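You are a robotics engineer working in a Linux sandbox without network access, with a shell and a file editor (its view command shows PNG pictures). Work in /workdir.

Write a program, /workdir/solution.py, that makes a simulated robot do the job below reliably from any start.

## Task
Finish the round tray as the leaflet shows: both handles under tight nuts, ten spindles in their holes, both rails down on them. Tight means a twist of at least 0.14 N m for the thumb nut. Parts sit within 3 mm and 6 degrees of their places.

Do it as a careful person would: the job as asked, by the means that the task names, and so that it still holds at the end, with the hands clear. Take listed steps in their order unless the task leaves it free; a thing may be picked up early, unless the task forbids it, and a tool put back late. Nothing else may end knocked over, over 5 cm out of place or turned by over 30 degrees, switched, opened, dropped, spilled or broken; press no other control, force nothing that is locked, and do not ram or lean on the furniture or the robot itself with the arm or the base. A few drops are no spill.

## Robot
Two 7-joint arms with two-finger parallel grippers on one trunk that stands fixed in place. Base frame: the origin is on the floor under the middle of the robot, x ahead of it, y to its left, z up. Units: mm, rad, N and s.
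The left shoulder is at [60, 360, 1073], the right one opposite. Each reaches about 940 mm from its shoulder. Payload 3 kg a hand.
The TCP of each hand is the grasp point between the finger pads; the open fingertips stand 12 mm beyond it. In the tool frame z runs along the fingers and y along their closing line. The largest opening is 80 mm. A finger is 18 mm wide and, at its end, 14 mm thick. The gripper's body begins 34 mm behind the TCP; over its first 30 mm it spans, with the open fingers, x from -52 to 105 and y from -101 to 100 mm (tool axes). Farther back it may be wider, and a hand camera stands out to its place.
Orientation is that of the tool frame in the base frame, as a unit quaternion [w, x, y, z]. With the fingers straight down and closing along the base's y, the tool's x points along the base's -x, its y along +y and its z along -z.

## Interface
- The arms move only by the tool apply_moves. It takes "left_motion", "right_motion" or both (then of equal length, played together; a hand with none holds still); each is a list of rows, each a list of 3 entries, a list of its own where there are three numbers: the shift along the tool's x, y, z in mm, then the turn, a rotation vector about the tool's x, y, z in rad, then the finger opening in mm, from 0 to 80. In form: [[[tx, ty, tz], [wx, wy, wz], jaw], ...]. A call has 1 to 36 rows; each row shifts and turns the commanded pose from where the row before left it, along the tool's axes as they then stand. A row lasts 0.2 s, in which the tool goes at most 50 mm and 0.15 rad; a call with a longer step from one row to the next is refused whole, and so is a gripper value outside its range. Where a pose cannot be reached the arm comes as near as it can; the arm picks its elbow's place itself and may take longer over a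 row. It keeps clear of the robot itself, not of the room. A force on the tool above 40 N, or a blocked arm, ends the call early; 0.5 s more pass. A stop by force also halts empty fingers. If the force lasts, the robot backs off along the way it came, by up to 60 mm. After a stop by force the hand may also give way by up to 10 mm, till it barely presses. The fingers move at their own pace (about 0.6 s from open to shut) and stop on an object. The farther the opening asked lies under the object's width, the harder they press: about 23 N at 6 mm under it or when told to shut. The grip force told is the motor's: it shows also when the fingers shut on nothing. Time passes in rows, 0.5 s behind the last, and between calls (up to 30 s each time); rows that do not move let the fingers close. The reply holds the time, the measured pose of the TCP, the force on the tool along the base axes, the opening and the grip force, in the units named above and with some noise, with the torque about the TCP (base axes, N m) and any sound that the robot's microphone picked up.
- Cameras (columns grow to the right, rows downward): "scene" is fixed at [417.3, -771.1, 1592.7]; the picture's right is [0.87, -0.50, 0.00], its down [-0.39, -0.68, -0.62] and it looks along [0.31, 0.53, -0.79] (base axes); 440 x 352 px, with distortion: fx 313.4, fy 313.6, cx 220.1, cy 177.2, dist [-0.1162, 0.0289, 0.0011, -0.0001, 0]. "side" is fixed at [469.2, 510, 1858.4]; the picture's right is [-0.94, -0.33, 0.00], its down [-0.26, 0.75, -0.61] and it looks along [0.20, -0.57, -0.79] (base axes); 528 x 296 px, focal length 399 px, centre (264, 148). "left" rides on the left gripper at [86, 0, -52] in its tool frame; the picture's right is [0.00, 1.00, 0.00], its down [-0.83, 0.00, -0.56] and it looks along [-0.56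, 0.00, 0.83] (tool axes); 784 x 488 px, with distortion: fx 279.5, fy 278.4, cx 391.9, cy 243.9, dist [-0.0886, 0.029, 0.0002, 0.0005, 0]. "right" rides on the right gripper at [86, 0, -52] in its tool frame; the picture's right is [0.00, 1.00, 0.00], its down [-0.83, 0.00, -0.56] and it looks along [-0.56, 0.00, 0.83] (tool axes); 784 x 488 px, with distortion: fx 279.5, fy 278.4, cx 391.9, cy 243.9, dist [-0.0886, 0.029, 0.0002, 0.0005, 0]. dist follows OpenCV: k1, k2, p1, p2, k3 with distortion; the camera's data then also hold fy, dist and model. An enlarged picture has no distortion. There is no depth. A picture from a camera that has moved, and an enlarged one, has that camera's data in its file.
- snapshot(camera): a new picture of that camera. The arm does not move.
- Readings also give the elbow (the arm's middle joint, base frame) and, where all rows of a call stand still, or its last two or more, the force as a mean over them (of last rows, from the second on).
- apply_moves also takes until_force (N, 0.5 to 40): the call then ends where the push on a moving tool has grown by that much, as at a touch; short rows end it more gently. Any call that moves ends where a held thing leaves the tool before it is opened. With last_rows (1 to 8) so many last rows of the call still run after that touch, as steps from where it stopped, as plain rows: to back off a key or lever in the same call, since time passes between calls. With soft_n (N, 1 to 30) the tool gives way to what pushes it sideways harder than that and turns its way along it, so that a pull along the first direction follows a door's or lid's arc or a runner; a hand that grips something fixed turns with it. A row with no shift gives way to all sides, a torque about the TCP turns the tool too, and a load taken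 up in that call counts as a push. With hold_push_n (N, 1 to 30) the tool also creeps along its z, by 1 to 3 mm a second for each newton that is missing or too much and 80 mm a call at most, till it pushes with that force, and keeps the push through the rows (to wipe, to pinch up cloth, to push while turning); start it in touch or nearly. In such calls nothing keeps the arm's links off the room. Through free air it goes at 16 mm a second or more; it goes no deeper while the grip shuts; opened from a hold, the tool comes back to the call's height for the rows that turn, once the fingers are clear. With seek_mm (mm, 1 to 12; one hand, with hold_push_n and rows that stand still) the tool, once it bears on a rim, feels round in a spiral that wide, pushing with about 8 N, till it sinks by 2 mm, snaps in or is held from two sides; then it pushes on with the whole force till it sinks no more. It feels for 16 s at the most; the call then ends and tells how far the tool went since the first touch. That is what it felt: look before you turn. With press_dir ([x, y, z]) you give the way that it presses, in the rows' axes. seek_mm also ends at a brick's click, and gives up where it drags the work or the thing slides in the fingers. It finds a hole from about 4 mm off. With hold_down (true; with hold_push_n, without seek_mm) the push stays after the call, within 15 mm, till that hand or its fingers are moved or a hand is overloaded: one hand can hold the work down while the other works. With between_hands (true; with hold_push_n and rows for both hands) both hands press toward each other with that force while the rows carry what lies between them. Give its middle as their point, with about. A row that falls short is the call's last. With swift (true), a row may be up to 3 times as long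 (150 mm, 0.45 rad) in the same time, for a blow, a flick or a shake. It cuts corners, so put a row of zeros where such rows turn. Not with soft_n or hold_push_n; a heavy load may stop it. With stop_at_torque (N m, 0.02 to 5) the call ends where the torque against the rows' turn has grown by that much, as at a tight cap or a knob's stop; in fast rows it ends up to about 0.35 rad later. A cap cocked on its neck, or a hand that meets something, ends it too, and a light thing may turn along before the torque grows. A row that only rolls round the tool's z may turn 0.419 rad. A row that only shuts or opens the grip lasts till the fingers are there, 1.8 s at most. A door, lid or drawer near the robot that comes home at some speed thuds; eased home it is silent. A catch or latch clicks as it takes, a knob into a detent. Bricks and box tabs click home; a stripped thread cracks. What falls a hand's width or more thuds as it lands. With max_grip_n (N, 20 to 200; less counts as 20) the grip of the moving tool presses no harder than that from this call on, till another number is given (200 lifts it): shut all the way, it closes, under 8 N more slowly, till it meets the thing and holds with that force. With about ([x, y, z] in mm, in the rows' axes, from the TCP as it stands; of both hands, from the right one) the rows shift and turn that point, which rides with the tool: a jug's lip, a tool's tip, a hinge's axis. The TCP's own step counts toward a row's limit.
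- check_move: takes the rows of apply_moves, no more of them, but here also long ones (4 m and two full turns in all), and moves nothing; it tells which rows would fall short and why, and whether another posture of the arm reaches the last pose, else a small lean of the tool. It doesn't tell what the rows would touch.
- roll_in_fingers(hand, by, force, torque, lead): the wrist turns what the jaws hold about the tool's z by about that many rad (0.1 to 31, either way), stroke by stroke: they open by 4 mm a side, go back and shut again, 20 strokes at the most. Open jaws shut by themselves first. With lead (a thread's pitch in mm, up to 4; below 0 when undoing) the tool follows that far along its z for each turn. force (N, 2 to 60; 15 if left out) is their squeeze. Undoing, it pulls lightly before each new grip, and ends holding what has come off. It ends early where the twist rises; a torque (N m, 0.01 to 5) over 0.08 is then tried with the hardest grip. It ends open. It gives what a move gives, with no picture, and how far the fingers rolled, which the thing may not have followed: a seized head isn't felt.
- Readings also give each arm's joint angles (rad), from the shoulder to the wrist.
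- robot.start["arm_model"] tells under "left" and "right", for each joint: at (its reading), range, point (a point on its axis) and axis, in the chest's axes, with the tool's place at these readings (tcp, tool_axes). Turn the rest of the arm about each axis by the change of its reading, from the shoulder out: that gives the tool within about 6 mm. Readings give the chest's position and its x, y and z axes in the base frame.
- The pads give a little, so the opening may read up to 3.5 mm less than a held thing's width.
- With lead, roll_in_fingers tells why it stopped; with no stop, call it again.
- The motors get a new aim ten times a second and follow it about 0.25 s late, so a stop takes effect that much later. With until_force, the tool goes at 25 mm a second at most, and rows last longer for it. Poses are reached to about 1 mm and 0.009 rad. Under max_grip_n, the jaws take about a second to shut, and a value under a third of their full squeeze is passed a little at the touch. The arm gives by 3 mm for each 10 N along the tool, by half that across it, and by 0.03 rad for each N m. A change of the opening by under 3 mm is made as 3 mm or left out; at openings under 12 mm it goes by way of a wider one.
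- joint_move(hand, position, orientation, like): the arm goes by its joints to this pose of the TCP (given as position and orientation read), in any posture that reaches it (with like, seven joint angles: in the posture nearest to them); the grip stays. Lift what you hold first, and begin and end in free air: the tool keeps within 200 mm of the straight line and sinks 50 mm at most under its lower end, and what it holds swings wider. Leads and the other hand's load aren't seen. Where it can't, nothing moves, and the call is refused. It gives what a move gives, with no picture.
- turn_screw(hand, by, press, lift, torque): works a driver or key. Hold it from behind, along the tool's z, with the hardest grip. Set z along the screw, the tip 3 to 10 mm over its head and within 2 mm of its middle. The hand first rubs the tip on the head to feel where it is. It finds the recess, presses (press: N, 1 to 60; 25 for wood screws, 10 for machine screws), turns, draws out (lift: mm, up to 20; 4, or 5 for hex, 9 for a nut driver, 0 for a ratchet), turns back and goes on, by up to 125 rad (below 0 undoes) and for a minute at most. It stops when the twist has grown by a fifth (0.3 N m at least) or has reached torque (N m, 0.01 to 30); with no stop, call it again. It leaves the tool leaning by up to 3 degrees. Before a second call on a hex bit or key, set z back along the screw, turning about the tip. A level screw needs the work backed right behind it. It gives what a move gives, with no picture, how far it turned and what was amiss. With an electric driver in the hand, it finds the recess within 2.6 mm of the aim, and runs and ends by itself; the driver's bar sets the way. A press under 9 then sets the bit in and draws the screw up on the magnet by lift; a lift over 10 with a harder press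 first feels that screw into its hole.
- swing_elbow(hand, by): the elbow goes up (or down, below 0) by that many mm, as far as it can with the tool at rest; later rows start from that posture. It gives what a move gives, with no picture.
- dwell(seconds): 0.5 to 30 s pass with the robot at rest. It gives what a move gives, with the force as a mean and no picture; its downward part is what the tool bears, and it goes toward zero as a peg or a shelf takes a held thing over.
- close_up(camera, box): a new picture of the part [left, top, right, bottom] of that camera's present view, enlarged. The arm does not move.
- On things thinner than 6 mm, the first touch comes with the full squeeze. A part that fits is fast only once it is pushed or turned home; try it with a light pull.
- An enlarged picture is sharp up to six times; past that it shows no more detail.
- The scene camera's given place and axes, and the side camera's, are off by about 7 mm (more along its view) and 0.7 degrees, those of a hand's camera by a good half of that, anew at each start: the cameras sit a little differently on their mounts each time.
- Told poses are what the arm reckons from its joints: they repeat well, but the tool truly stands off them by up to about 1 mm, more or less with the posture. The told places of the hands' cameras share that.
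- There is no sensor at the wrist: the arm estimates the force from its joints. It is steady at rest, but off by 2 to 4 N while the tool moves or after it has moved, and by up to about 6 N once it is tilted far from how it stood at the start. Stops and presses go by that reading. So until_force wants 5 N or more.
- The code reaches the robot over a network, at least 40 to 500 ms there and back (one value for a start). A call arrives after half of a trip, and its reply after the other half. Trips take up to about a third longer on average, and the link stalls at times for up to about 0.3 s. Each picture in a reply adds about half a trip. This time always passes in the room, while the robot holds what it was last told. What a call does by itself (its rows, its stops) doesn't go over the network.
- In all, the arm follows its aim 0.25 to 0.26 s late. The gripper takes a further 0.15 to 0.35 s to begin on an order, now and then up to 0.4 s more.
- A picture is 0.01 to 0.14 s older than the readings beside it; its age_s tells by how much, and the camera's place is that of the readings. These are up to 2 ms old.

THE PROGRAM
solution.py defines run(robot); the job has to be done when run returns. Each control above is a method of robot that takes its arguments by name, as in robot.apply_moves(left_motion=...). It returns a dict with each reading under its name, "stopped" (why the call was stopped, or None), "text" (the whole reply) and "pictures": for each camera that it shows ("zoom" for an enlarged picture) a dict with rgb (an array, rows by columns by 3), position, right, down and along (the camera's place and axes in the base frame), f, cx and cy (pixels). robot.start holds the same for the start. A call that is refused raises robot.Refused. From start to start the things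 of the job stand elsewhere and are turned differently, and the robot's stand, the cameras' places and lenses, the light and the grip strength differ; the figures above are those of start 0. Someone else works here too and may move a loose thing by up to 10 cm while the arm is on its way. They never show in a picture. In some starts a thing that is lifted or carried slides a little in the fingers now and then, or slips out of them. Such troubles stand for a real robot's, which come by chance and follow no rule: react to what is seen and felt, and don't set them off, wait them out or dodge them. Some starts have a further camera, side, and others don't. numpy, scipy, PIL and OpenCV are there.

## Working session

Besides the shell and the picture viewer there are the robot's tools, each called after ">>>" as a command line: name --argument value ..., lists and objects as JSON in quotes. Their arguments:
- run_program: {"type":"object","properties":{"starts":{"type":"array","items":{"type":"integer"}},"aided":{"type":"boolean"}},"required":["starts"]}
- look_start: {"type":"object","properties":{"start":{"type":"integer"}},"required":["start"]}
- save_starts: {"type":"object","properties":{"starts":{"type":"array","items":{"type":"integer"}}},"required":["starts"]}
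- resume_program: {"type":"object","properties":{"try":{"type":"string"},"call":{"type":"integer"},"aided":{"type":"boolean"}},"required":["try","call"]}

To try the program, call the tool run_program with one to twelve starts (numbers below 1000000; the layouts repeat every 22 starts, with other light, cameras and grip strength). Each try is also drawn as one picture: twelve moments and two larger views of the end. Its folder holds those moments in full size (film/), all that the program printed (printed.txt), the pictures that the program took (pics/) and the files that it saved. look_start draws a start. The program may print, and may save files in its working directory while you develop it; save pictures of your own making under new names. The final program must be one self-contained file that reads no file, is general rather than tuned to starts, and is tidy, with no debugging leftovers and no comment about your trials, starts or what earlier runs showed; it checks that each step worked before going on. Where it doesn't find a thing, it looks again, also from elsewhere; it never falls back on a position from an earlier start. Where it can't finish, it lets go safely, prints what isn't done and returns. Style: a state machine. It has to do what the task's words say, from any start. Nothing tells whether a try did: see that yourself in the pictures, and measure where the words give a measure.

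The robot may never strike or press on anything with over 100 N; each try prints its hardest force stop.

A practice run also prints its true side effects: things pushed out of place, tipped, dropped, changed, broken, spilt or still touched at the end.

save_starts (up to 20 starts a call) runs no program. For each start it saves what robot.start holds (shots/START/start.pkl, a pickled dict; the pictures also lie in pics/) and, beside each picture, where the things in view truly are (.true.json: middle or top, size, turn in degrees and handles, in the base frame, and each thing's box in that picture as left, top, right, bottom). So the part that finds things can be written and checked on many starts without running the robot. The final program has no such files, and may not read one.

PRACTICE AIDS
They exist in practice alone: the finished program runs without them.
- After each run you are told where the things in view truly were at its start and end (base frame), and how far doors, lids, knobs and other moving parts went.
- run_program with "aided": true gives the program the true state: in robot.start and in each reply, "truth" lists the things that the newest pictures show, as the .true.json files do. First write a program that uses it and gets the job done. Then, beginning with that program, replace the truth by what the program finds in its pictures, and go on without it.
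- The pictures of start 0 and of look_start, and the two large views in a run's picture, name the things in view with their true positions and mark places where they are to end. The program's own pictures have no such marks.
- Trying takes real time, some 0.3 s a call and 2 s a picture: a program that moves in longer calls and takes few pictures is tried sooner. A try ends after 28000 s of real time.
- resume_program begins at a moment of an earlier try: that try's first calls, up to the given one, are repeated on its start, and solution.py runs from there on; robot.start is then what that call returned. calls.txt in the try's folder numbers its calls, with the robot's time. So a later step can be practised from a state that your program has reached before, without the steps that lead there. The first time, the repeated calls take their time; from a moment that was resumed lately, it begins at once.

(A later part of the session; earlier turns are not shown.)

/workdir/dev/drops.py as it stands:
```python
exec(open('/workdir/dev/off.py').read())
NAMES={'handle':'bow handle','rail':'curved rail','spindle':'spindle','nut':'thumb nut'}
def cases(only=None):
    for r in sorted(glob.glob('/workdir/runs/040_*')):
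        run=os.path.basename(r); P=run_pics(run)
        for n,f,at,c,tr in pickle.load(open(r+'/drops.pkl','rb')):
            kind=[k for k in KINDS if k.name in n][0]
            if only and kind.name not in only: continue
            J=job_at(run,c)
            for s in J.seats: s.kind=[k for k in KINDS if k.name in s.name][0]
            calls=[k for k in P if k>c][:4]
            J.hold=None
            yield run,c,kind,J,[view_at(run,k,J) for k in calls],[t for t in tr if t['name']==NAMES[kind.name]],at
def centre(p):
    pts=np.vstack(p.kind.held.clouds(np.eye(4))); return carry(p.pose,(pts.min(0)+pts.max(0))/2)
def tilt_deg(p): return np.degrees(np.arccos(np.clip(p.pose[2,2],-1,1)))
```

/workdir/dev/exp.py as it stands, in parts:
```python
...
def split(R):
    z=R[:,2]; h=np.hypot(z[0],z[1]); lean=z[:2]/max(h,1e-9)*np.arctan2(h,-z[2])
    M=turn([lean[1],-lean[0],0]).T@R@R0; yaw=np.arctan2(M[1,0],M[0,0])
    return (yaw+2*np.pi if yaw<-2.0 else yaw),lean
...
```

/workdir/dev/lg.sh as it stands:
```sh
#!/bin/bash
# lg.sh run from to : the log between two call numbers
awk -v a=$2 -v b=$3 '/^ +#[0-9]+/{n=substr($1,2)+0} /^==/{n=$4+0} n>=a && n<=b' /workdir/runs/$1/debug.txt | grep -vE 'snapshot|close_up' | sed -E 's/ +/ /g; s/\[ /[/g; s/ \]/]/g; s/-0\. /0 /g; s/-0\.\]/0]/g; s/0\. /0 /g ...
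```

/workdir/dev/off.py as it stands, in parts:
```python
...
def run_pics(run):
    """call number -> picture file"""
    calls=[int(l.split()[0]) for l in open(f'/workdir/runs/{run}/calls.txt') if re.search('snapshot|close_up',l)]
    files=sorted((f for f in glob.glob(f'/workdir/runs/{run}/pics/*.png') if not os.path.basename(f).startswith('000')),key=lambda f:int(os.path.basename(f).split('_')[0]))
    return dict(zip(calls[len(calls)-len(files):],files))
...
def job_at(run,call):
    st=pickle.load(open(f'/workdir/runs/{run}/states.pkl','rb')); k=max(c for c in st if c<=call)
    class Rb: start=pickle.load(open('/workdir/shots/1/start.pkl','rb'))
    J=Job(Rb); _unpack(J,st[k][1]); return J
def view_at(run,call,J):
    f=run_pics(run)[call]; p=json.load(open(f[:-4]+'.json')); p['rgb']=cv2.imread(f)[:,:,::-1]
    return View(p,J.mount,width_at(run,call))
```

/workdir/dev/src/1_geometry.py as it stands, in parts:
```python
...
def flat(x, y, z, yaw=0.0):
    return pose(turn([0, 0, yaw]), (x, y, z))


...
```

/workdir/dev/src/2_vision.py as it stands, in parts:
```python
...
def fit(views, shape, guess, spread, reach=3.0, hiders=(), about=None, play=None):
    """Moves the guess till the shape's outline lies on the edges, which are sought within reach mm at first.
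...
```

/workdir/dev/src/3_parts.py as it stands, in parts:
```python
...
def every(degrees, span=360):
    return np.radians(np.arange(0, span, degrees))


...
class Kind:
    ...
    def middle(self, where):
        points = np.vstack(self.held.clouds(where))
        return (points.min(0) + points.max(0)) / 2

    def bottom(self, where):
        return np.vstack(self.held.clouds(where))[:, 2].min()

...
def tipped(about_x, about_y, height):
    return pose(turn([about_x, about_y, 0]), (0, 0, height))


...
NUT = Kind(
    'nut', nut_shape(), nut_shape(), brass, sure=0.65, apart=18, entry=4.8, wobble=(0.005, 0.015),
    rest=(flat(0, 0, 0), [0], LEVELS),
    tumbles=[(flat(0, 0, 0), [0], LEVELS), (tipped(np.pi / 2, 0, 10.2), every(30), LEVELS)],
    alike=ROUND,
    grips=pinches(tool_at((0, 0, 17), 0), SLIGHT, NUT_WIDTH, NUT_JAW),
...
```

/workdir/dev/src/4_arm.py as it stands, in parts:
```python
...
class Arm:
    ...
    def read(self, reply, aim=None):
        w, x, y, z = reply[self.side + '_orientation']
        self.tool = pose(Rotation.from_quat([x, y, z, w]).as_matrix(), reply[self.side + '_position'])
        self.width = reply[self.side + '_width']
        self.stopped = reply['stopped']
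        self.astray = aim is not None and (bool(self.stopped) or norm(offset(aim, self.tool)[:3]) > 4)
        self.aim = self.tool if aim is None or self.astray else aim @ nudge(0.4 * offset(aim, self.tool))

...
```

```bash
cd /workdir; dev/lg.sh 041_start30 2105 2131 170 | grep -v "marks\|snapshot\|close_up" | head -50; echo ......; dev/lg.sh 041_start30 2318 2372 170 | grep -v "snapshot\|close_up" | head -70
```

```text
 #2107 t4380 n16 [778.3 -570.5 949.5] y-0.29 [0 0] f [0.2 0.2 1.5] w 79.9 
 #2110 t4384 n16 [779. -570.3 949.1] y1.28 [0 -0.01] f [1.7 -0.3 1.] w 79.9 
 #2113 t4389 n16 [778.4 -571.4 948.8] y2.85 [0 0] f [-0.6 0 1.5] w 79.9 
 fallen nut zoom 0.69 [777.2 -568.9 734.8] tilt 0
 unseen s[117. 172. 54.][16. 16. 56.]
 loose r(778,-534,728) s(777,-184,728 t89) n(777,-569,724)
== CHOOSE call 2115 t4389 cpu899 near spindle 5 try0
 plan spindle cost 21.9 w15 [791. -178. 737.] y3.51 [-0.13 -0.05] -> stage t91 [646. -313. 776.] y0.00 [0.16 0]
== PICK call 2115 t4389 cpu900 near spindle 5 try1
 #2116 t4395 n17 [789.7 -177.9 868.7] y3.51 [-0.13 -0.04] f [-0.3 0.6 2.4] w 24.3 
 fit spindle v1 r4.0 0.65 [776.7 -183.8 727.6] d [0 0 0 0 0 -0.4]
 fit spindle v1 r2.0 0.63 [776.7 -183.8 727.6] d [0 0 0 0 0 -0.4]
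 fit spindle v1 r7.0 0.60 [776.7 -183.8 727.6] d [0 0 0 0 0 -0.4]
 #2118 t4401 n23 [791. -178. 768.] y3.50 [-0.13 -0.05] f [1.3 1.2 0.8] w 24.3 
 fit spindle v1 r4.0 0.65 [776.5 -184.1 727.4] d [-0.2 -0.3 -0.2 0 0 -0.5]
 fit spindle v1 r2.0 0.68 [776.5 -184.1 727.4] d [-0.2 -0.3 -0.2 0 0 -0.6]
 fit spindle v1 r7.0 0.67 [776.5 -184.1 727.4] d [-0.2 -0.3 -0.2 0 0 -0.5]
 #2120 t4402 n3 [790.5 -178.4 757.4] y3.50 [-0.13 -0.05] f [1. 1. 1.6] w 24.3 
 #2121 t4404 n8 [790.7 -178.4 737.6] y3.50 [-0.13 -0.05] f [0 0.4 2.6] w 24.3 
 #2122 t4406 n2 [790.7 -178.4 737.6] y3.50 [-0.13 -0.05] f [-0.1 0.6 2.9] w 14.3 g41 
== LIFT call 2122 t4406 cpu900 near spindle 5 try1
 #2123 t4408 n5 [791.2 -179.1 751.] y3.50 [-0.13 -0.04] f [-0.6 0.4 -3.1] w 14.3 g41 
== SET_DOWN call 2123 t4408 cpu900 near spindle 5 try1
 #2124 t4410 n6 [790.9 -178.6 843.3] y3.50 [-0.13 -0.05] f [0.1 0.4 1.5] w 14.3 g41 
 #2125 t4417 n33 [645.4 -312.3 843.5] y0.00 [0.16 0] f [1.4 1.1 1.3] w 14.3 g41 
 #2126 t4420 n15 [645.8 -311.8 784.2] y-0.00 [0.16 0] f [-1.3 0.5 7.9] w 14.3 g41 
 #2127 t4425 n18 [645.8 -311.8 777.1] y-0.00 [0.17 0] f [0.5 0.3 2.7] w 14.3 g41 STOP row 18 : the force on the tool changed by as much as was asked; the commanded pose n
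 #2128 t4426 n2 [645.4 -312.5 777.1] y-0.00 [0.16 0] f [-0.3 0.3 4.1] w 14.3 g41 
 #2129 t4427 n2 [645.4 -312.5 777.1] y-0.00 [0.16 0] f [0.9 0.7 1.5] w 24.3 
 #2130 t4429 n5 [645.5 -311.9 801.7] y-0.00 [0.16 0] f [1.2 -0.2 1.1] w 24.3 
== CHOOSE call 2130 t4429 cpu900 near spindle 5 try1
== SEARCH call 2130 t4429 cpu900 near spindle 5 try1
 #2131 t4430 n4 [645.2 -312.8 867.5] y-0.00 [0.16 0] f [-0.3 0.1 1.5] w 24.3 
......
 #2318 t4745 n13 [776.4 -568.8 949.2] y-1.85 [0 0] f [0.5 0.8 0.7] w 79.7 
 #2321 t4749 n16 [776.8 -569.2 948.7] y-0.28 [0 0] f [1.2 0.5 1.1] w 79.7 
 #2324 t4753 n16 [776.8 -568.3 949.1] y1.29 [0 0] f [1.3 0 1.6] w 79.7 
 #2327 t4758 n16 [776.7 -568.8 949.] y2.86 [0.01 0] f [1.3 0.8 1.3] w 79.7 
 fallen nut zoom 0.71 [776.9 -569.2 734.7] tilt 0
 unseen s[660 -329. 768.][16. 16. 56.] s[693. -242. 768.][16. 16. 56.] s[117. 172. 54.][16. 16. 56.]
 loose r(777,-535,728) s(751,-273,768 t90) n(777,-569,724)
== CHOOSE call 2329 t4758 cpu943 near spindle 1 try0
 plan spindle cost 7.2 w15 [741. -273. 777.] y3.09 [0.61 -0.03] -> near spindle 3 [615. -294. 786.] y1.29 [0.26 0.92]
== PICK call 2329 t4758 cpu943 near spindle 3 try0
 #2330 t4764 n14 [741.2 -272.6 868.8] y3.09 [0.61 -0.04] f [1.6 -1. 0.1] w 28.1 
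 fit spindle v1 r4.0 0.87 [750.1 -272.8 767.5] d [-0.9 0.7 -0.1 0 0 0.4]
 #2332 t4767 n15 [740.5 -272.7 807.5] y3.09 [0.6 -0.03] f [0.1 -0.5 0.1] w 28.1 
 fit spindle v1 r4.0 0.89 [750 -272.7 767.2] d [-0.1 0.2 -0.2 0 0 -0.4]
 #2334 t4769 n3 [740.2 -272.3 796.7] y3.09 [0.6 -0.03] f [0.8 -0.1 1.2] w 28.1 
 #2335 t4771 n7 [739.7 -272.4 776.5] y3.09 [0.6 -0.04] f [1.3 -0.1 1.2] w 28.1 
 #2336 t4772 n2 [739.7 -272.4 776.5] y3.09 [0.6 -0.04] f [1.3 -0.1 1.2] w 14.6 g41 
== LIFT call 2336 t4772 cpu944 near spindle 3 try0
 #2337 t4774 n5 [739.4 -272.3 791.5] y3.09 [0.6 -0.04] f [1.5 -0.7 0.2] w 14.6 g41 
== PLACE call 2337 t4774 cpu944 near spindle 3 try0
 #2338 t4775 n3 [739.2 -272. 839.1] y3.08 [0.6 -0.04] f [1.4 -1.2 0] w 14.6 g41 
 #2339 t4781 n25 [615.5 -293.4 879.7] y1.30 [0.26 0.93] f [1.2 -0.7 0.6] w 14.6 g42 
 fit spindle-held v2 r2.5 0.98 [617.7 -283.9 869.5] d [0 0.2 0 -0.3 0 0]
 fit tray v1 r4.0 0.81 [763. -286. 760.1] d [1.9 0.7 1.1 0 0 0]
 marks 0.84
 #2342 t4786 n17 [617.7 -292.9 810.2] y1.30 [0.27 0.93] f [1.4 -0.3 0.7] w 14.6 g41 
 fit spindle-held v2 r2.5 0.99 [620 -283.3 800] d [-0.1 -0.1 0 -0.3 0.1 0]
 fit tray v1 r2.0 0.55 [763. -285.7 760.1] d [0 0.4 1.1 0 0 -0.1]
 marks 0.54
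 #2345 t4788 n4 [617.6 -293. 880.8] y1.29 [0.27 0.94] f [0.5 -0.9 1.3] w 14.6 g41 
 #2346 t4789 n4 [617.8 -293.4 882.5] y1.29 [0.27 0.93] f [0.6 -1.1 1.2] w 14.6 g41 
 fit spindle-held v2 r2.5 0.99 [619.9 -283.7 872.4] d [0 0.1 0 0.1 -0.1 0]
 fit tray v1 r4.0 0.81 [762.9 -286. 760.2] d [-0.2 0.1 1.3 0 0 0]
 marks 0.85
 #2349 t4794 n18 [617.3 -292.4 810.4] y1.29 [0.27 0.93] f [2. -1.4 1.9] w 14.6 g42 
 fit spindle-held v2 r2.5 0.98 [619.4 -282.8 800.8] d [0 -0.1 0.1 0.1 0 0]
 fit tray v1 r2.0 0.60 [762.9 -285.6 760] d [0 0.4 1.1 0 0 -0.1]
 marks 0.57
 #2352 t4796 n4 [617. -292.9 882.1] y1.29 [0.27 0.94] f [2.4 -1.7 0.6] w 14.6 g41 
 #2353 t4798 n4 [617.1 -292.8 882.] y1.29 [0.27 0.93] f [2.3 -1.7 0.8] w 14.6 g41 
 fit spindle-held v2 r2.5 1.00 [619.5 -283.1 872.2] d [0 0.1 -0.1 -0.2 0.1 0]
 fit tray v1 r4.0 0.81 [763.2 -285.9 760.3] d [0.4 0.1 1.4 0 0 0]
 marks 0.83
 #2356 t4802 n18 [618. -292.4 810.9] y1.29 [0.26 0.93] f [2.5 -1.7 1.3] w 14.6 g41 
 fit spindle-held v2 r2.5 0.99 [620 -282.8 800.6] d [0 0 0 0 0 0]
 fit tray v1 r2.0 0.55 [762.9 -285.4 759.8] d [-0.4 0.5 0.9 0 0 -0.1]
 marks 0.58
 #2359 t4804 n4 [617.9 -292.8 882.4] y1.29 [0.26 0.93] f [0.7 -0.6 1.] w 14.6 g42 
 #2360 t4806 n4 [617.9 -292.7 882.2] y1.29 [0.27 0.94] f [0.6 -0.5 0.8] w 14.6 g40 
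 fit spindle-held v2 r2.5 0.99 [620.1 -283.4 872.4] d [0 0 0 0.1 0 0]
 fit tray v1 r4.0 0.82 [763.1 -286.1 760.3] d [-0.1 -0.1 1.3 0 0 0]
 marks 0.86
 #2363 t4811 n18 [617.8 -292.1 810.6] y1.29 [0.27 0.94] f [2.3 -0.4 1.5] w 14.6 g41 
 fit spindle-held v2 r2.5 1.00 [619.8 -282.8 800.4] d [0 0 0 0 0 0]
 fit tray v1 r2.0 0.57 [762.8 -285.4 759.7] d [-0.2 0.7 0.7 0 0 -0.1]
 marks 0.58
== LEAVE call 2365 t4811 cpu945 near spindle 3 try0
 #2366 t4813 n4 [618. -293.5 883.] y1.29 [0.27 0.94] f [0.4 -1.1 0.1] w 14.6 g41 
 #2367 t4818 n25 [740 -272. 840.8] y3.08 [0.59 -0.03] f [1. -0.2 0.7] w 14.6 g42 
 #2368 t4824 n22 [740 -271.4 776.8] y3.08 [0.59 -0.03] f [1.5 -0.1 3.1] w 14.6 g41 
 #2369 t4825 n2 [739.8 -271.4 776.8] y3.08 [0.59 -0.03] f [2. 0.3 1.1] w 14.6 g42 
 #2370 t4826 n2 [739.8 -271.4 776.7] y3.08 [0.59 -0.03] f [1.9 0.2 0.6] w 28.6 
 #2371 t4828 n6 [739.3 -272.2 869.6] y3.08 [0.59 -0.03] f [1.7 -1. 0.1] w 28.6 
 #2372 t4835 n32 [500.3 -359.9 1023.2] y0.01 [0 0] f [1.4 -0.3 2.2] w 28.6 
```

```bash
cd /workdir; grep -n "heard" runs/041_start30/debug.txt | sed -n '1,40p' | cut -c1-60,150-330 | tail -8; python3 - <<'EOF'
exec(open('/workdir/dev/off.py').read())
P=run_pics('041_start30'); ks=[k for k in P if 2116<k<2142]; print(ks)
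cv2.imwrite('/tmp/a.png',np.vstack([np.hstack([cv2.imread(P[k]) for k in kk]) for kk in (ks[:2],ks[2:4])]))
EOF
sed -n '2120,2134p' runs/041_start30/calls.txt | cut -c1-200
```

```text
2297:  #1483 t3091 apply n2 [621.9 -25.4 855.4] y1.94 [-0. -
[2117, 2119, 2133, 2135, 2137, 2139, 2141]
2120 4402.2 s apply_moves
2121 4404.5 s apply_moves
2122 4405.9 s apply_moves
2123 4407.6 s apply_moves
2124 4409.6 s apply_moves
2125 4416.8 s apply_moves
2126 4420.5 s apply_moves
2127 4424.8 s apply_moves
2128 4425.9 s apply_moves
2129 4427.3 s apply_moves
2130 4429.0 s apply_moves
2131 4430.5 s apply_moves
2132 4434.4 s apply_moves
2133 4434.5 s snapshot
2134 4438.4 s apply_moves
```

View /tmp/a.png

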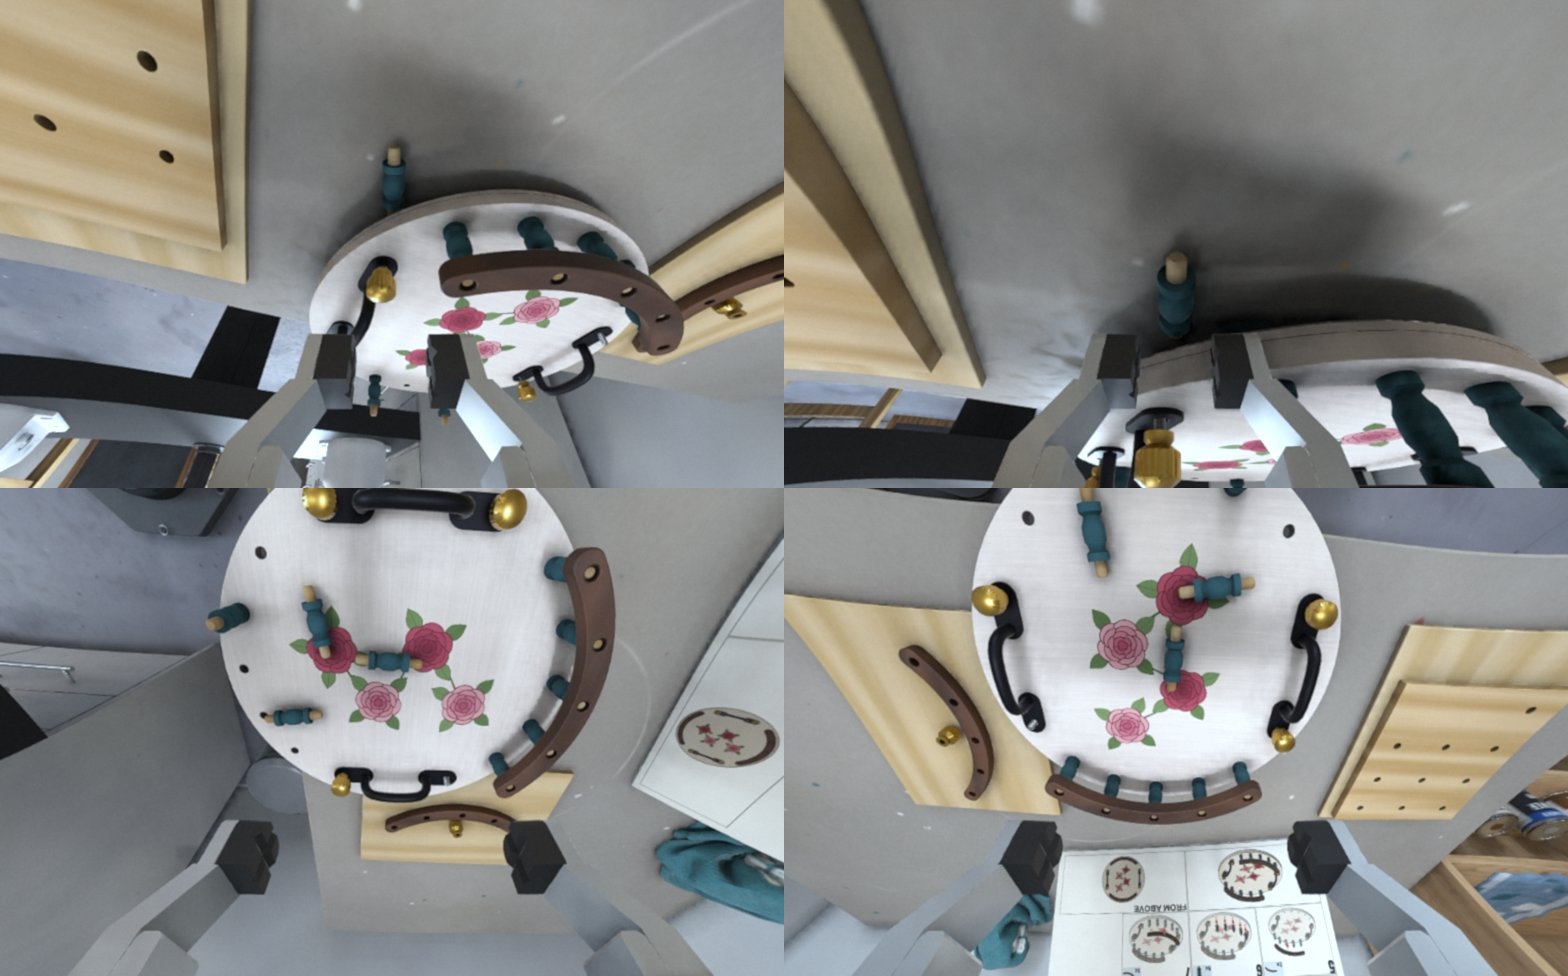

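```bash
cd /workdir; dev/lg.sh 041_start29 295 366 170 | grep -v "snapshot\|close_up\|marks" | grep -v "n1[36] .*949\|n1[36] .*950" | head -75; dev/lg.sh 041_start29 30 40 170 | grep -v "snapshot\|close_up\|marks" | head -20
```

```text
 #295 t582 n2 [679.2 -86.3 832.7] y3.16 [0 0] f [-1.4 0.7 0.7] w 48.7 
== SEARCH call 295 t582 cpu30 far right nut try1
 #296 t584 n2 [678.5 -86.2 867.1] y3.16 [0 0] f [-0.5 1.6 0.3] w 48.7 
 #297 t586 n7 [678.8 -86.2 949.8] y3.56 [0 0.01] f [-0.9 1.6 0.1] w 79.8 
 fit tray v4 r3.0 1.00 [683.2 -274.4 759.9] d [0.2 0 0 0 0 0]
 unseen n[651. 200 730][20 20 21.]
 loose s(866,103,758) r(759,-539,729) r(756,-487,729) n(729,-402,771 t18) s(811,38,759) s(755,39,759) s(811,103,759) s(701,104,758) s(810,-27,759) s(755,-26,759) s(865,-2
== CHOOSE call 304 t599 cpu31 far right nut try1
 plan nut cost 3.6 w19 [729. -407. 787.] y1.98 [0.09 0.03] -> far right nut [729. -402. 787.] y2.78 [0.28 -0.11]
== PICK call 304 t599 cpu32 far right nut try2
 #305 t607 n28 [729.3 -406.7 871.9] y1.98 [0.09 0.03] f [-1.1 1.9 -1.5] w 31.0 
 fit nut v1 r4.0 0.00 [728.9 -401.6 771.] d [0 0 0 0 0 0]
 fit nut v1 r2.0 0.00 [728.9 -401.6 771.] d [0 0 0 0 0 0]
 fit nut v1 r7.0 0.00 [728.9 -401.6 771.] d [0 0 0 0 0 0]
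== SEARCH call 306 t607 cpu32 far right nut try2
 fit tray v4 r3.0 1.00 [682.8 -274.2 759.7] d [-0.4 0.2 -0.2 0 0 0]
 fallen nut wide 0.52 [721.6 -291.8 764.2] tilt 90
 fallen nut wide 0.54 [721.6 -291.8 764.3] tilt 90
 fallen nut wide 0.51 [721.6 -291.8 764.3] tilt 90
 fallen nut wide 0.45 [761.3 -295.4 755.3] tilt 90
 unseen n[651. 200 730][20 20 21.]
 loose s(866,103,758) s(811,38,759) s(755,39,759) s(811,103,759) s(701,104,758) s(810,-27,759) s(755,-26,759) s(865,-27,758) s(866,38,759) s(756,104,758) r(756,-487,729) 
== CHOOSE call 314 t624 cpu47 far right nut try2
== SEARCH call 314 t624 cpu47 far right nut try2
 #315 t643 n17 [692.2 10.6 950.5] y-1.04 [0 0] f [-1.1 0.9 -0.7] w 80.0 
 fit tray v4 r3.0 1.00 [683.4 -274.2 760.1] d [0.6 0 0.2 0 0 0]
 unseen 
 loose r(756,-487,729) r(759,-539,729) n(651,198,721) s(756,104,759) s(810,-27,759) s(755,-26,759) s(811,38,759) s(811,103,759) s(701,104,759) s(865,-27,759) s(866,103,75
== CHOOSE call 322 t656 cpu48 far right nut try2
 plan nut cost 2.3 w19 [651. 198. 738.] y1.05 [0.12 0.21] -> far right nut [729. -401. 787.] y3.04 [-0.24 0.02]
== PICK call 322 t656 cpu48 far right nut try3
 #323 t664 n26 [651. 198.4 870] y1.05 [0.12 0.21] f [0.8 1.1 -0.3] w 31.6 
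 fit nut v1 r4.0 0.69 [649.9 198.2 720.6] d [-1.1 0 0 0 0 0]
 fit nut v1 r2.0 0.71 [649.9 198.2 720.6] d [-1.1 0 0 0 0 0]
 fit nut v1 r7.0 0.71 [649.9 198.2 720.6] d [-1.1 0 0 0 0 0]
 #325 t669 n23 [650.4 198.6 767.] y1.04 [0.12 0.2] f [0 1.9 -0.8] w 31.6 
 fit nut v1 r4.0 0.55 [651.2 200.1 721.1] d [1.3 1.9 0.5 0 0 0]
 fit nut v1 r2.0 0.59 [651.4 200.3 721.] d [1.4 2.1 0.4 0 0 0]
 fit nut v1 r7.0 0.56 [651.2 200.1 721.2] d [1.2 1.9 0.6 0 0 0]
 #327 t671 n2 [651.4 200.3 758.1] y1.04 [0.12 0.2] f [0.2 2.2 -0.2] w 31.6 
 #328 t673 n8 [651.7 200.7 738.5] y1.05 [0.12 0.21] f [-0.1 2.3 0.3] w 31.6 
 #329 t675 n2 [651.7 200.8 737.5] y1.05 [0.12 0.21] f [0.1 2. 0.1] w 18.6 g25 
== LIFT call 329 t675 cpu48 far right nut try3
 #330 t676 n5 [651.9 200.7 753.1] y1.05 [0.12 0.21] f [0 2.6 -0.9] w 18.6 g25 
== PLACE call 330 t676 cpu48 far right nut try3
 #331 t678 n5 [652. 200 832.4] y1.05 [0.12 0.21] f [-0.1 1.1 -0.1] w 18.6 g25 
 #332 t684 n24 [727.6 -401.4 832.3] y3.04 [-0.25 0.03] f [-1.1 1.5 0.9] w 18.6 g25 
 fit nut-held v2 r2.5 0.41 [728.4 -401.6 815.5] d [0.7 -0.1 -0.3 0 -0.1 0]
 fit nut-held v2 r2.5 0.49 [729.3 -401.7 816.] d [-0.5 0 0 0 0 0]
 fit nut-held v2 r2.5 0.65 [725.6 -401.6 815.8] d [0.1 -0.3 -0.1 0 -0.1 0]
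 fit nut-held v2 r2.5 0.44 [731.5 -402.5 816.6] d [-0.4 -0.5 0 0 0 0]
 fit nut-held v2 r2.5 0.55 [724.1 -401.3 816.] d [0.6 -0.3 -0.2 0 -0.1 0]
 fit nut-held v2 r3.5 0.53 [725.1 -401.6 814.6] d [-2.6 -0.1 -1.2 0 0.1 0]
 fit nut-held v2 r3.5 0.54 [729.6 -401.9 812.8] d [1.9 -0.4 0 0.3 3.7 0]
 fit nut-held v2 r3.5 0.54 [727.8 -401.6 812.2] d [0.1 -0.1 2.4 0.6 6.3 0]
 fit nut-held v2 r3.5 0.59 [725.2 -401.4 809.8] d [-2.5 0.1 3.9 0.1 1.1 0]
 fit nut-held v2 r3.5 0.18 [724.8 -401.2 803.4] d [-2.9 0.3 1.6 0.3 2.8 0]
 fit nut-held v2 r3.5 0.15 [724.2 -400.8 801.8] d [-3.5 0.7 3.9 0.5 4.3 0]
 fit tray v1 r4.0 0.97 [682.5 -274. 759.8] d [-0.8 0.2 -0.1 0 0 0]
 #335 t688 n9 [727.3 -400.7 803.] y3.04 [-0.11 0.02] f [0.3 2. -0.1] w 18.6 g25 
 fit nut-held v2 r2.5 0.51 [727.4 -401.5 786.5] d [-0.1 -0.1 0 0 0 0]
 fit nut-held v2 r2.5 0.58 [729.1 -401.8 786.9] d [-0.6 -0.1 0.1 0 0.1 0]
 fit nut-held v2 r2.5 0.39 [725.7 -401.4 786.5] d [0.3 -0.2 -0.1 0 0 0]
 fit nut-held v2 r2.5 0.50 [730.8 -402. 787.4] d [-0.9 -0.2 0.2 0 0 0]
 fit nut-held v2 r2.5 0.45 [724.2 -401.1 786.7] d [1. -0.1 -0.2 0 -0.2 0]
 fit nut-held v2 r3.5 0.68 [732. -401.7 785.5] d [4.5 -0.3 -1. 0.1 2. 0]
 fit nut-held v2 r3.5 0.92 [726.7 -401.1 780.5] d [-0.8 0.3 -3. -0.1 -1.7 0]
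 fit tray v1 r2.0 0.99 [682.5 -274.2 760] d [0 -0.2 0 0 0 0]
 #338 t690 n3 [728.9 -401.3 800.5] y3.04 [-0.14 0.01] f [0.4 1.8 0] w 18.6 g25 
 #339 t692 n5 [728.7 -401.5 794.5] y3.04 [-0.14 0.02] f [-0.3 1.4 0.1] w 18.6 g25 
 #340 t696 n18 [728.7 -401.5 791.4] y3.04 [-0.14 0.02] f [-0.4 1. -0.5] w 18.6 g25 STOP row 16 : the force on the tool changed by as much as was asked; the commanded pose
 fit nut-held v2 r2.5 0.83 [727.7 -402.1 769.] d [0.2 0 -0.1 0 0 0]
 #343 t698 n2 [728.8 -401.6 791.4] y3.04 [-0.14 0.02] f [-0.4 1.1 -0.6] w 18.6 g25 
 #344 t699 n2 [728.9 -401.5 791.5] y3.04 [-0.15 0.01] f [-0.4 0.6 -0.8] w 30.7 
== CHECK call 344 t699 cpu49 far right nut try3
 #30 t71 n16 [742.6 -569.9 948.8] y-0.30 [0 0] f [-1.4 1.1 -0.2] w 80.0 
 #32 t75 n16 [742.2 -570.5 949.4] y1.27 [0 0.01] f [-1.4 1.1 -0.8] w 80.0 
 #34 t79 n16 [741.3 -569.9 949.9] y2.84 [0 0] f [-0.5 1.2 -0.4] w 80.0 
 fit tray v4 r3.0 1.00 [761.5 -270 759.7] d [-0.8 0.2 -0.2 0 0 0]
 loose n(647,15,729) n(648,65,729) n(647,-35,729) n(648,115,729) s(810,-27,759) s(811,103,758) s(755,-26,758) s(701,104,758) s(756,104,758) s(811,38,758) s(866,103,758) s
== CHOOSE call 35 t79 cpu13 
 plan handle cost 0.4 w9 [764. -613. 756.] y0.07 [0 0] -> left handle [767. -148. 786.] y3.10 [0 0]
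== PICK call 35 t79 cpu13 left handle try1
 #36 t88 n25 [764. -612.7 866.5] y0.06 [0 0] f [-1. 1.5 1.2] w 25.5 
 fit handle v1 r4.0 0.95 [764.4 -612.7 729.2] d [0.1 0.2 0.1 0 0 -0.1]
 #38 t93 n19 [764.5 -613. 786.3] y0.06 [0 0] f [-0.8 1.5 -0.7] w 25.5 
 fit handle v1 r4.0 0.06 [765.2 -612.4 729.2] d [0.8 0.3 0 0 0 -0.8]
 fit handle v1 r2.0 0.09 [765.6 -613.7 729.2] d [1.3 -1. 0 0 0 -0.1]
 fit handle v1 r7.0 0.07 [765.2 -612.5 729.2] d [0.8 0.2 0 0 0 -0.9]
== SEARCH call 39 t93 cpu14 left handle try1
 #40 t95 n5 [764.4 -612.8 866.4] y0.06 [0 0] f [-1.3 0.9 -0.5] w 25.5 
```

```bash
cd /workdir; cat > dev/tmp/n1.py <<'EOF'
exec(open('/workdir/dev/drops.py').read())
def zooms(run,name):
    out=[];last=[]
    for l in open(f'/workdir/runs/{run}/debug.txt'):
        m=re.match(r'\s+#(\d+) close_up',l)
        if m: last.append(int(m[1]))
        m=re.match(r'\s+fallen (\w+) zoom ([\d.]+) \[(.*?)\] tilt (\d+)',l)
        if m and m[1]==name: out.append((last[-4:],float(m[2]),np.array(m[3].split(),float),int(m[4])))
    return out
if __name__=='__main__':
  for run in ('041_start29','041_start30','041_start31'):
    Z=zooms(run,'nut')
    for calls,sh,at,t in Z[:3]+Z[3::9]:
        J=job_at(run,calls[0]); V=[view_at(run,k,J) for k in calls]; res=[]
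        for name,rests in (('up',[np.eye(4)]),('down',[tipped(np.pi,0,0)]),('side',[flat(0,0,0,y)@tipped(np.pi/2,0,0) for y in every(30)])):
            best=(0,None)
            for rest in rests:
                s=flat(*at-NUT.middle(rest))@rest
                r,_=fit(V,NUT.shape,s,(5,5,6,0,0,.15),7.,[],flat(*at)); f,share=fit(V,NUT.shape,r,(3,3,3,0,0,.1),3.,[],flat(*at))
                if share>best[0]: best=(share,f)
            res.append('%s %.2f %.1f'%(name,best[0],NUT.bottom(best[1])-J.table))
        print(run[-2:],calls[0],at,t,res,flush=True)
EOF
python3 dev/tmp/n1.py
```

```text
29 375 [ 752.1 -407.8  770.6] 90 ['up 0.48 37.8', 'down 0.48 41.4', 'side 0.81 40.1']
29 431 [ 639.  -261.6  769.9] 90 ['up 0.58 36.9', 'down 0.58 40.4', 'side 0.73 39.9']
30 129 [ 675.4 -140.5  726.4] 0 ['up 0.41 -3.9', 'down 0.41 -0.1', 'side 0.29 -1.4']
30 346 [ 675.4 -140.5  726.3] 0 ['up 0.64 -3.6', 'down 0.65 0.3', 'side 0.45 0.1']
30 395 [ 658.  -303.9  766.5] 0 ['up 0.61 36.3', 'down 0.61 40.1', 'side 0.43 38.7']
30 437 [ 588.5 -308.4  766.1] 0 ['up 0.68 35.9', 'down 0.67 39.7', 'side 0.44 38.5']
30 809 [ 652.3 -304.9  766.1] 0 ['up 0.66 35.3', 'down 0.67 39.0', 'side 0.44 37.8']
30 1676 [ 777.  -569.1  734.5] 0 ['up 0.65 4.3', 'down 0.64 8.1', 'side 0.43 5.8']
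31 154 [ 652.3 -101.   726.7] 0 ['up 0.81 -4.1', 'down 0.80 -0.4', 'side 0.47 -1.7']
31 179 [ 652.3 -101.2  726.6] 0 ['up 0.82 -4.1', 'down 0.82 -0.3', 'side 0.46 -0.2']
31 215 [ 647.7 -253.3  766.4] 0 ['up 0.93 35.7', 'down 0.93 39.4', 'side 0.44 37.2']
31 251 [ 648.  -253.7  766.5] 0 ['up 0.89 35.7', 'down 0.88 39.4', 'side 0.43 38.1']
31 553 [ 647.9 -253.8  766.8] 0 ['up 0.83 36.0', 'down 0.83 39.6', 'side 0.42 38.4']
31 839 [ 589.2 -245.3  766.6] 0 ['up 0.86 35.9', 'down 0.87 39.6', 'side 0.44 38.9']
31 1163 [ 587.9 -245.4  766.9] 0 ['up 0.93 36.1', 'down 0.93 39.7', 'side 0.43 38.1']
31 1487 [ 587.8 -245.2  766.6] 0 ['up 0.83 35.7', 'down 0.84 39.3', 'side 0.43 37.7']
```

```bash
cd /workdir; for s in 29 30 31 32; do grep -h "fallen .* zoom" runs/041_start$s/debug.txt | sed 's/[][]//g' | awk -v s=$s '{k=$2" "int($5/15)*15" "int($6/15)*15" "int($7); k=$2" "int($5/15)*15" "int($6/15)*15; n[k]++; if(!(k in lo)||$4<lo[k])lo[k]=$4; if($4>hi[k])hi[k]=$4; z[k]=$7" t"$9} END{for(k in n) print s,k,z[k],n[k],lo[k],hi[k]}' | sort; done | grep -v "^3[01] nut"; for s in 29 30 31 32; do echo $s $(grep -c close_up runs/041_start$s/debug.txt) $(grep -c "fallen .* zoom" runs/041_start$s/debug.txt); done
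```

```text
29 nut 630 -255 769.9 t90 1 0.76 0.76
29 nut 750 -405 770.6 t90 1 0.80 0.80
29 rail 615 -270 794.1 t17 9 0.82 0.90
29 rail 630 -225 799.6 t16 2 0.64 0.69
29 rail 735 -135 731.6 t21 1 0.56 0.56
29 rail 735 -405 728.2 t39 1 0.58 0.58
29 rail 750 -555 736.2 t0 4 0.84 0.86
29 rail 765 -390 738.9 t22 1 0.60 0.60
29 rail 870 -270 763.4 t7 4 0.57 0.61
29 spindle 600 -210 778.9 t6 1 0.99 0.99
29 spindle 600 -225 778.2 t6 2 0.88 0.99
29 spindle 600 -255 777.8 t6 1 0.87 0.87
29 spindle 600 -270 775.1 t3 5 0.83 0.98
29 spindle 630 -180 778.3 t3 1 0.88 0.88
29 spindle 675 -270 768.6 t90 1 0.85 0.85
29 spindle 690 0 749.7 t90 1 0.92 0.92
30 rail 765 -495 735.2 t1 5 0.74 0.79
30 spindle 600 -270 767.8 t89 1 0.64 0.64
30 spindle 615 0 749. t90 2 0.67 0.67
30 spindle 630 -15 749.2 t90 1 0.84 0.84
30 spindle 660 -300 767.8 t90 1 0.68 0.68
30 spindle 660 -315 768. t90 1 0.68 0.68
30 spindle 690 -240 767.9 t89 1 0.65 0.65
30 spindle 750 -270 767.5 t90 3 0.69 0.79
30 spindle 765 -180 727.6 t89 5 0.58 0.72
31 handle 765 -525 762.4 t0 1 0.87 0.87
32 rail 750 -495 736.1 t1 1 0.84 0.84
32 spindle 675 -255 768.6 t91 1 0.80 0.80
32 spindle 675 0 749.8 t90 1 0.76 0.76
32 spindle 705 45 769.5 t0 3 0.63 0.85
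29 333 36
30 369 50
31 164 41
32 74 6
```

```bash
cd /workdir; for f in runs/03[3478]*/debug.txt runs/040*/debug.txt; do grep -H -E "^== SEARCH.*rail" $f | head -2 | sed 's|runs/||; s|/debug.txt||'; done; grep -h -A40 "^== SEARCH.*rail" runs/037_start38/debug.txt | grep -m2 loose
```

```text
034_start29:== SEARCH call 811 t1637 cpu77 near rail try1
037_start38:== SEARCH call 838 t1798 cpu64 near rail try1
038_start32:== SEARCH call 187 t336 cpu24 near rail try1
040_start29:== SEARCH call 258 t514 cpu35 far rail try1
040_start30:== SEARCH call 255 t480 cpu35 far rail try1
040_start30:== SEARCH call 268 t516 cpu41 far rail try2
040_start31:== SEARCH call 242 t402 cpu26 far rail try1
040_start33:== SEARCH call 251 t505 cpu29 far rail try1
040_start37:== SEARCH call 243 t445 cpu25 far rail try1
040_start37:== SEARCH call 259 t487 cpu32 far rail try2
```

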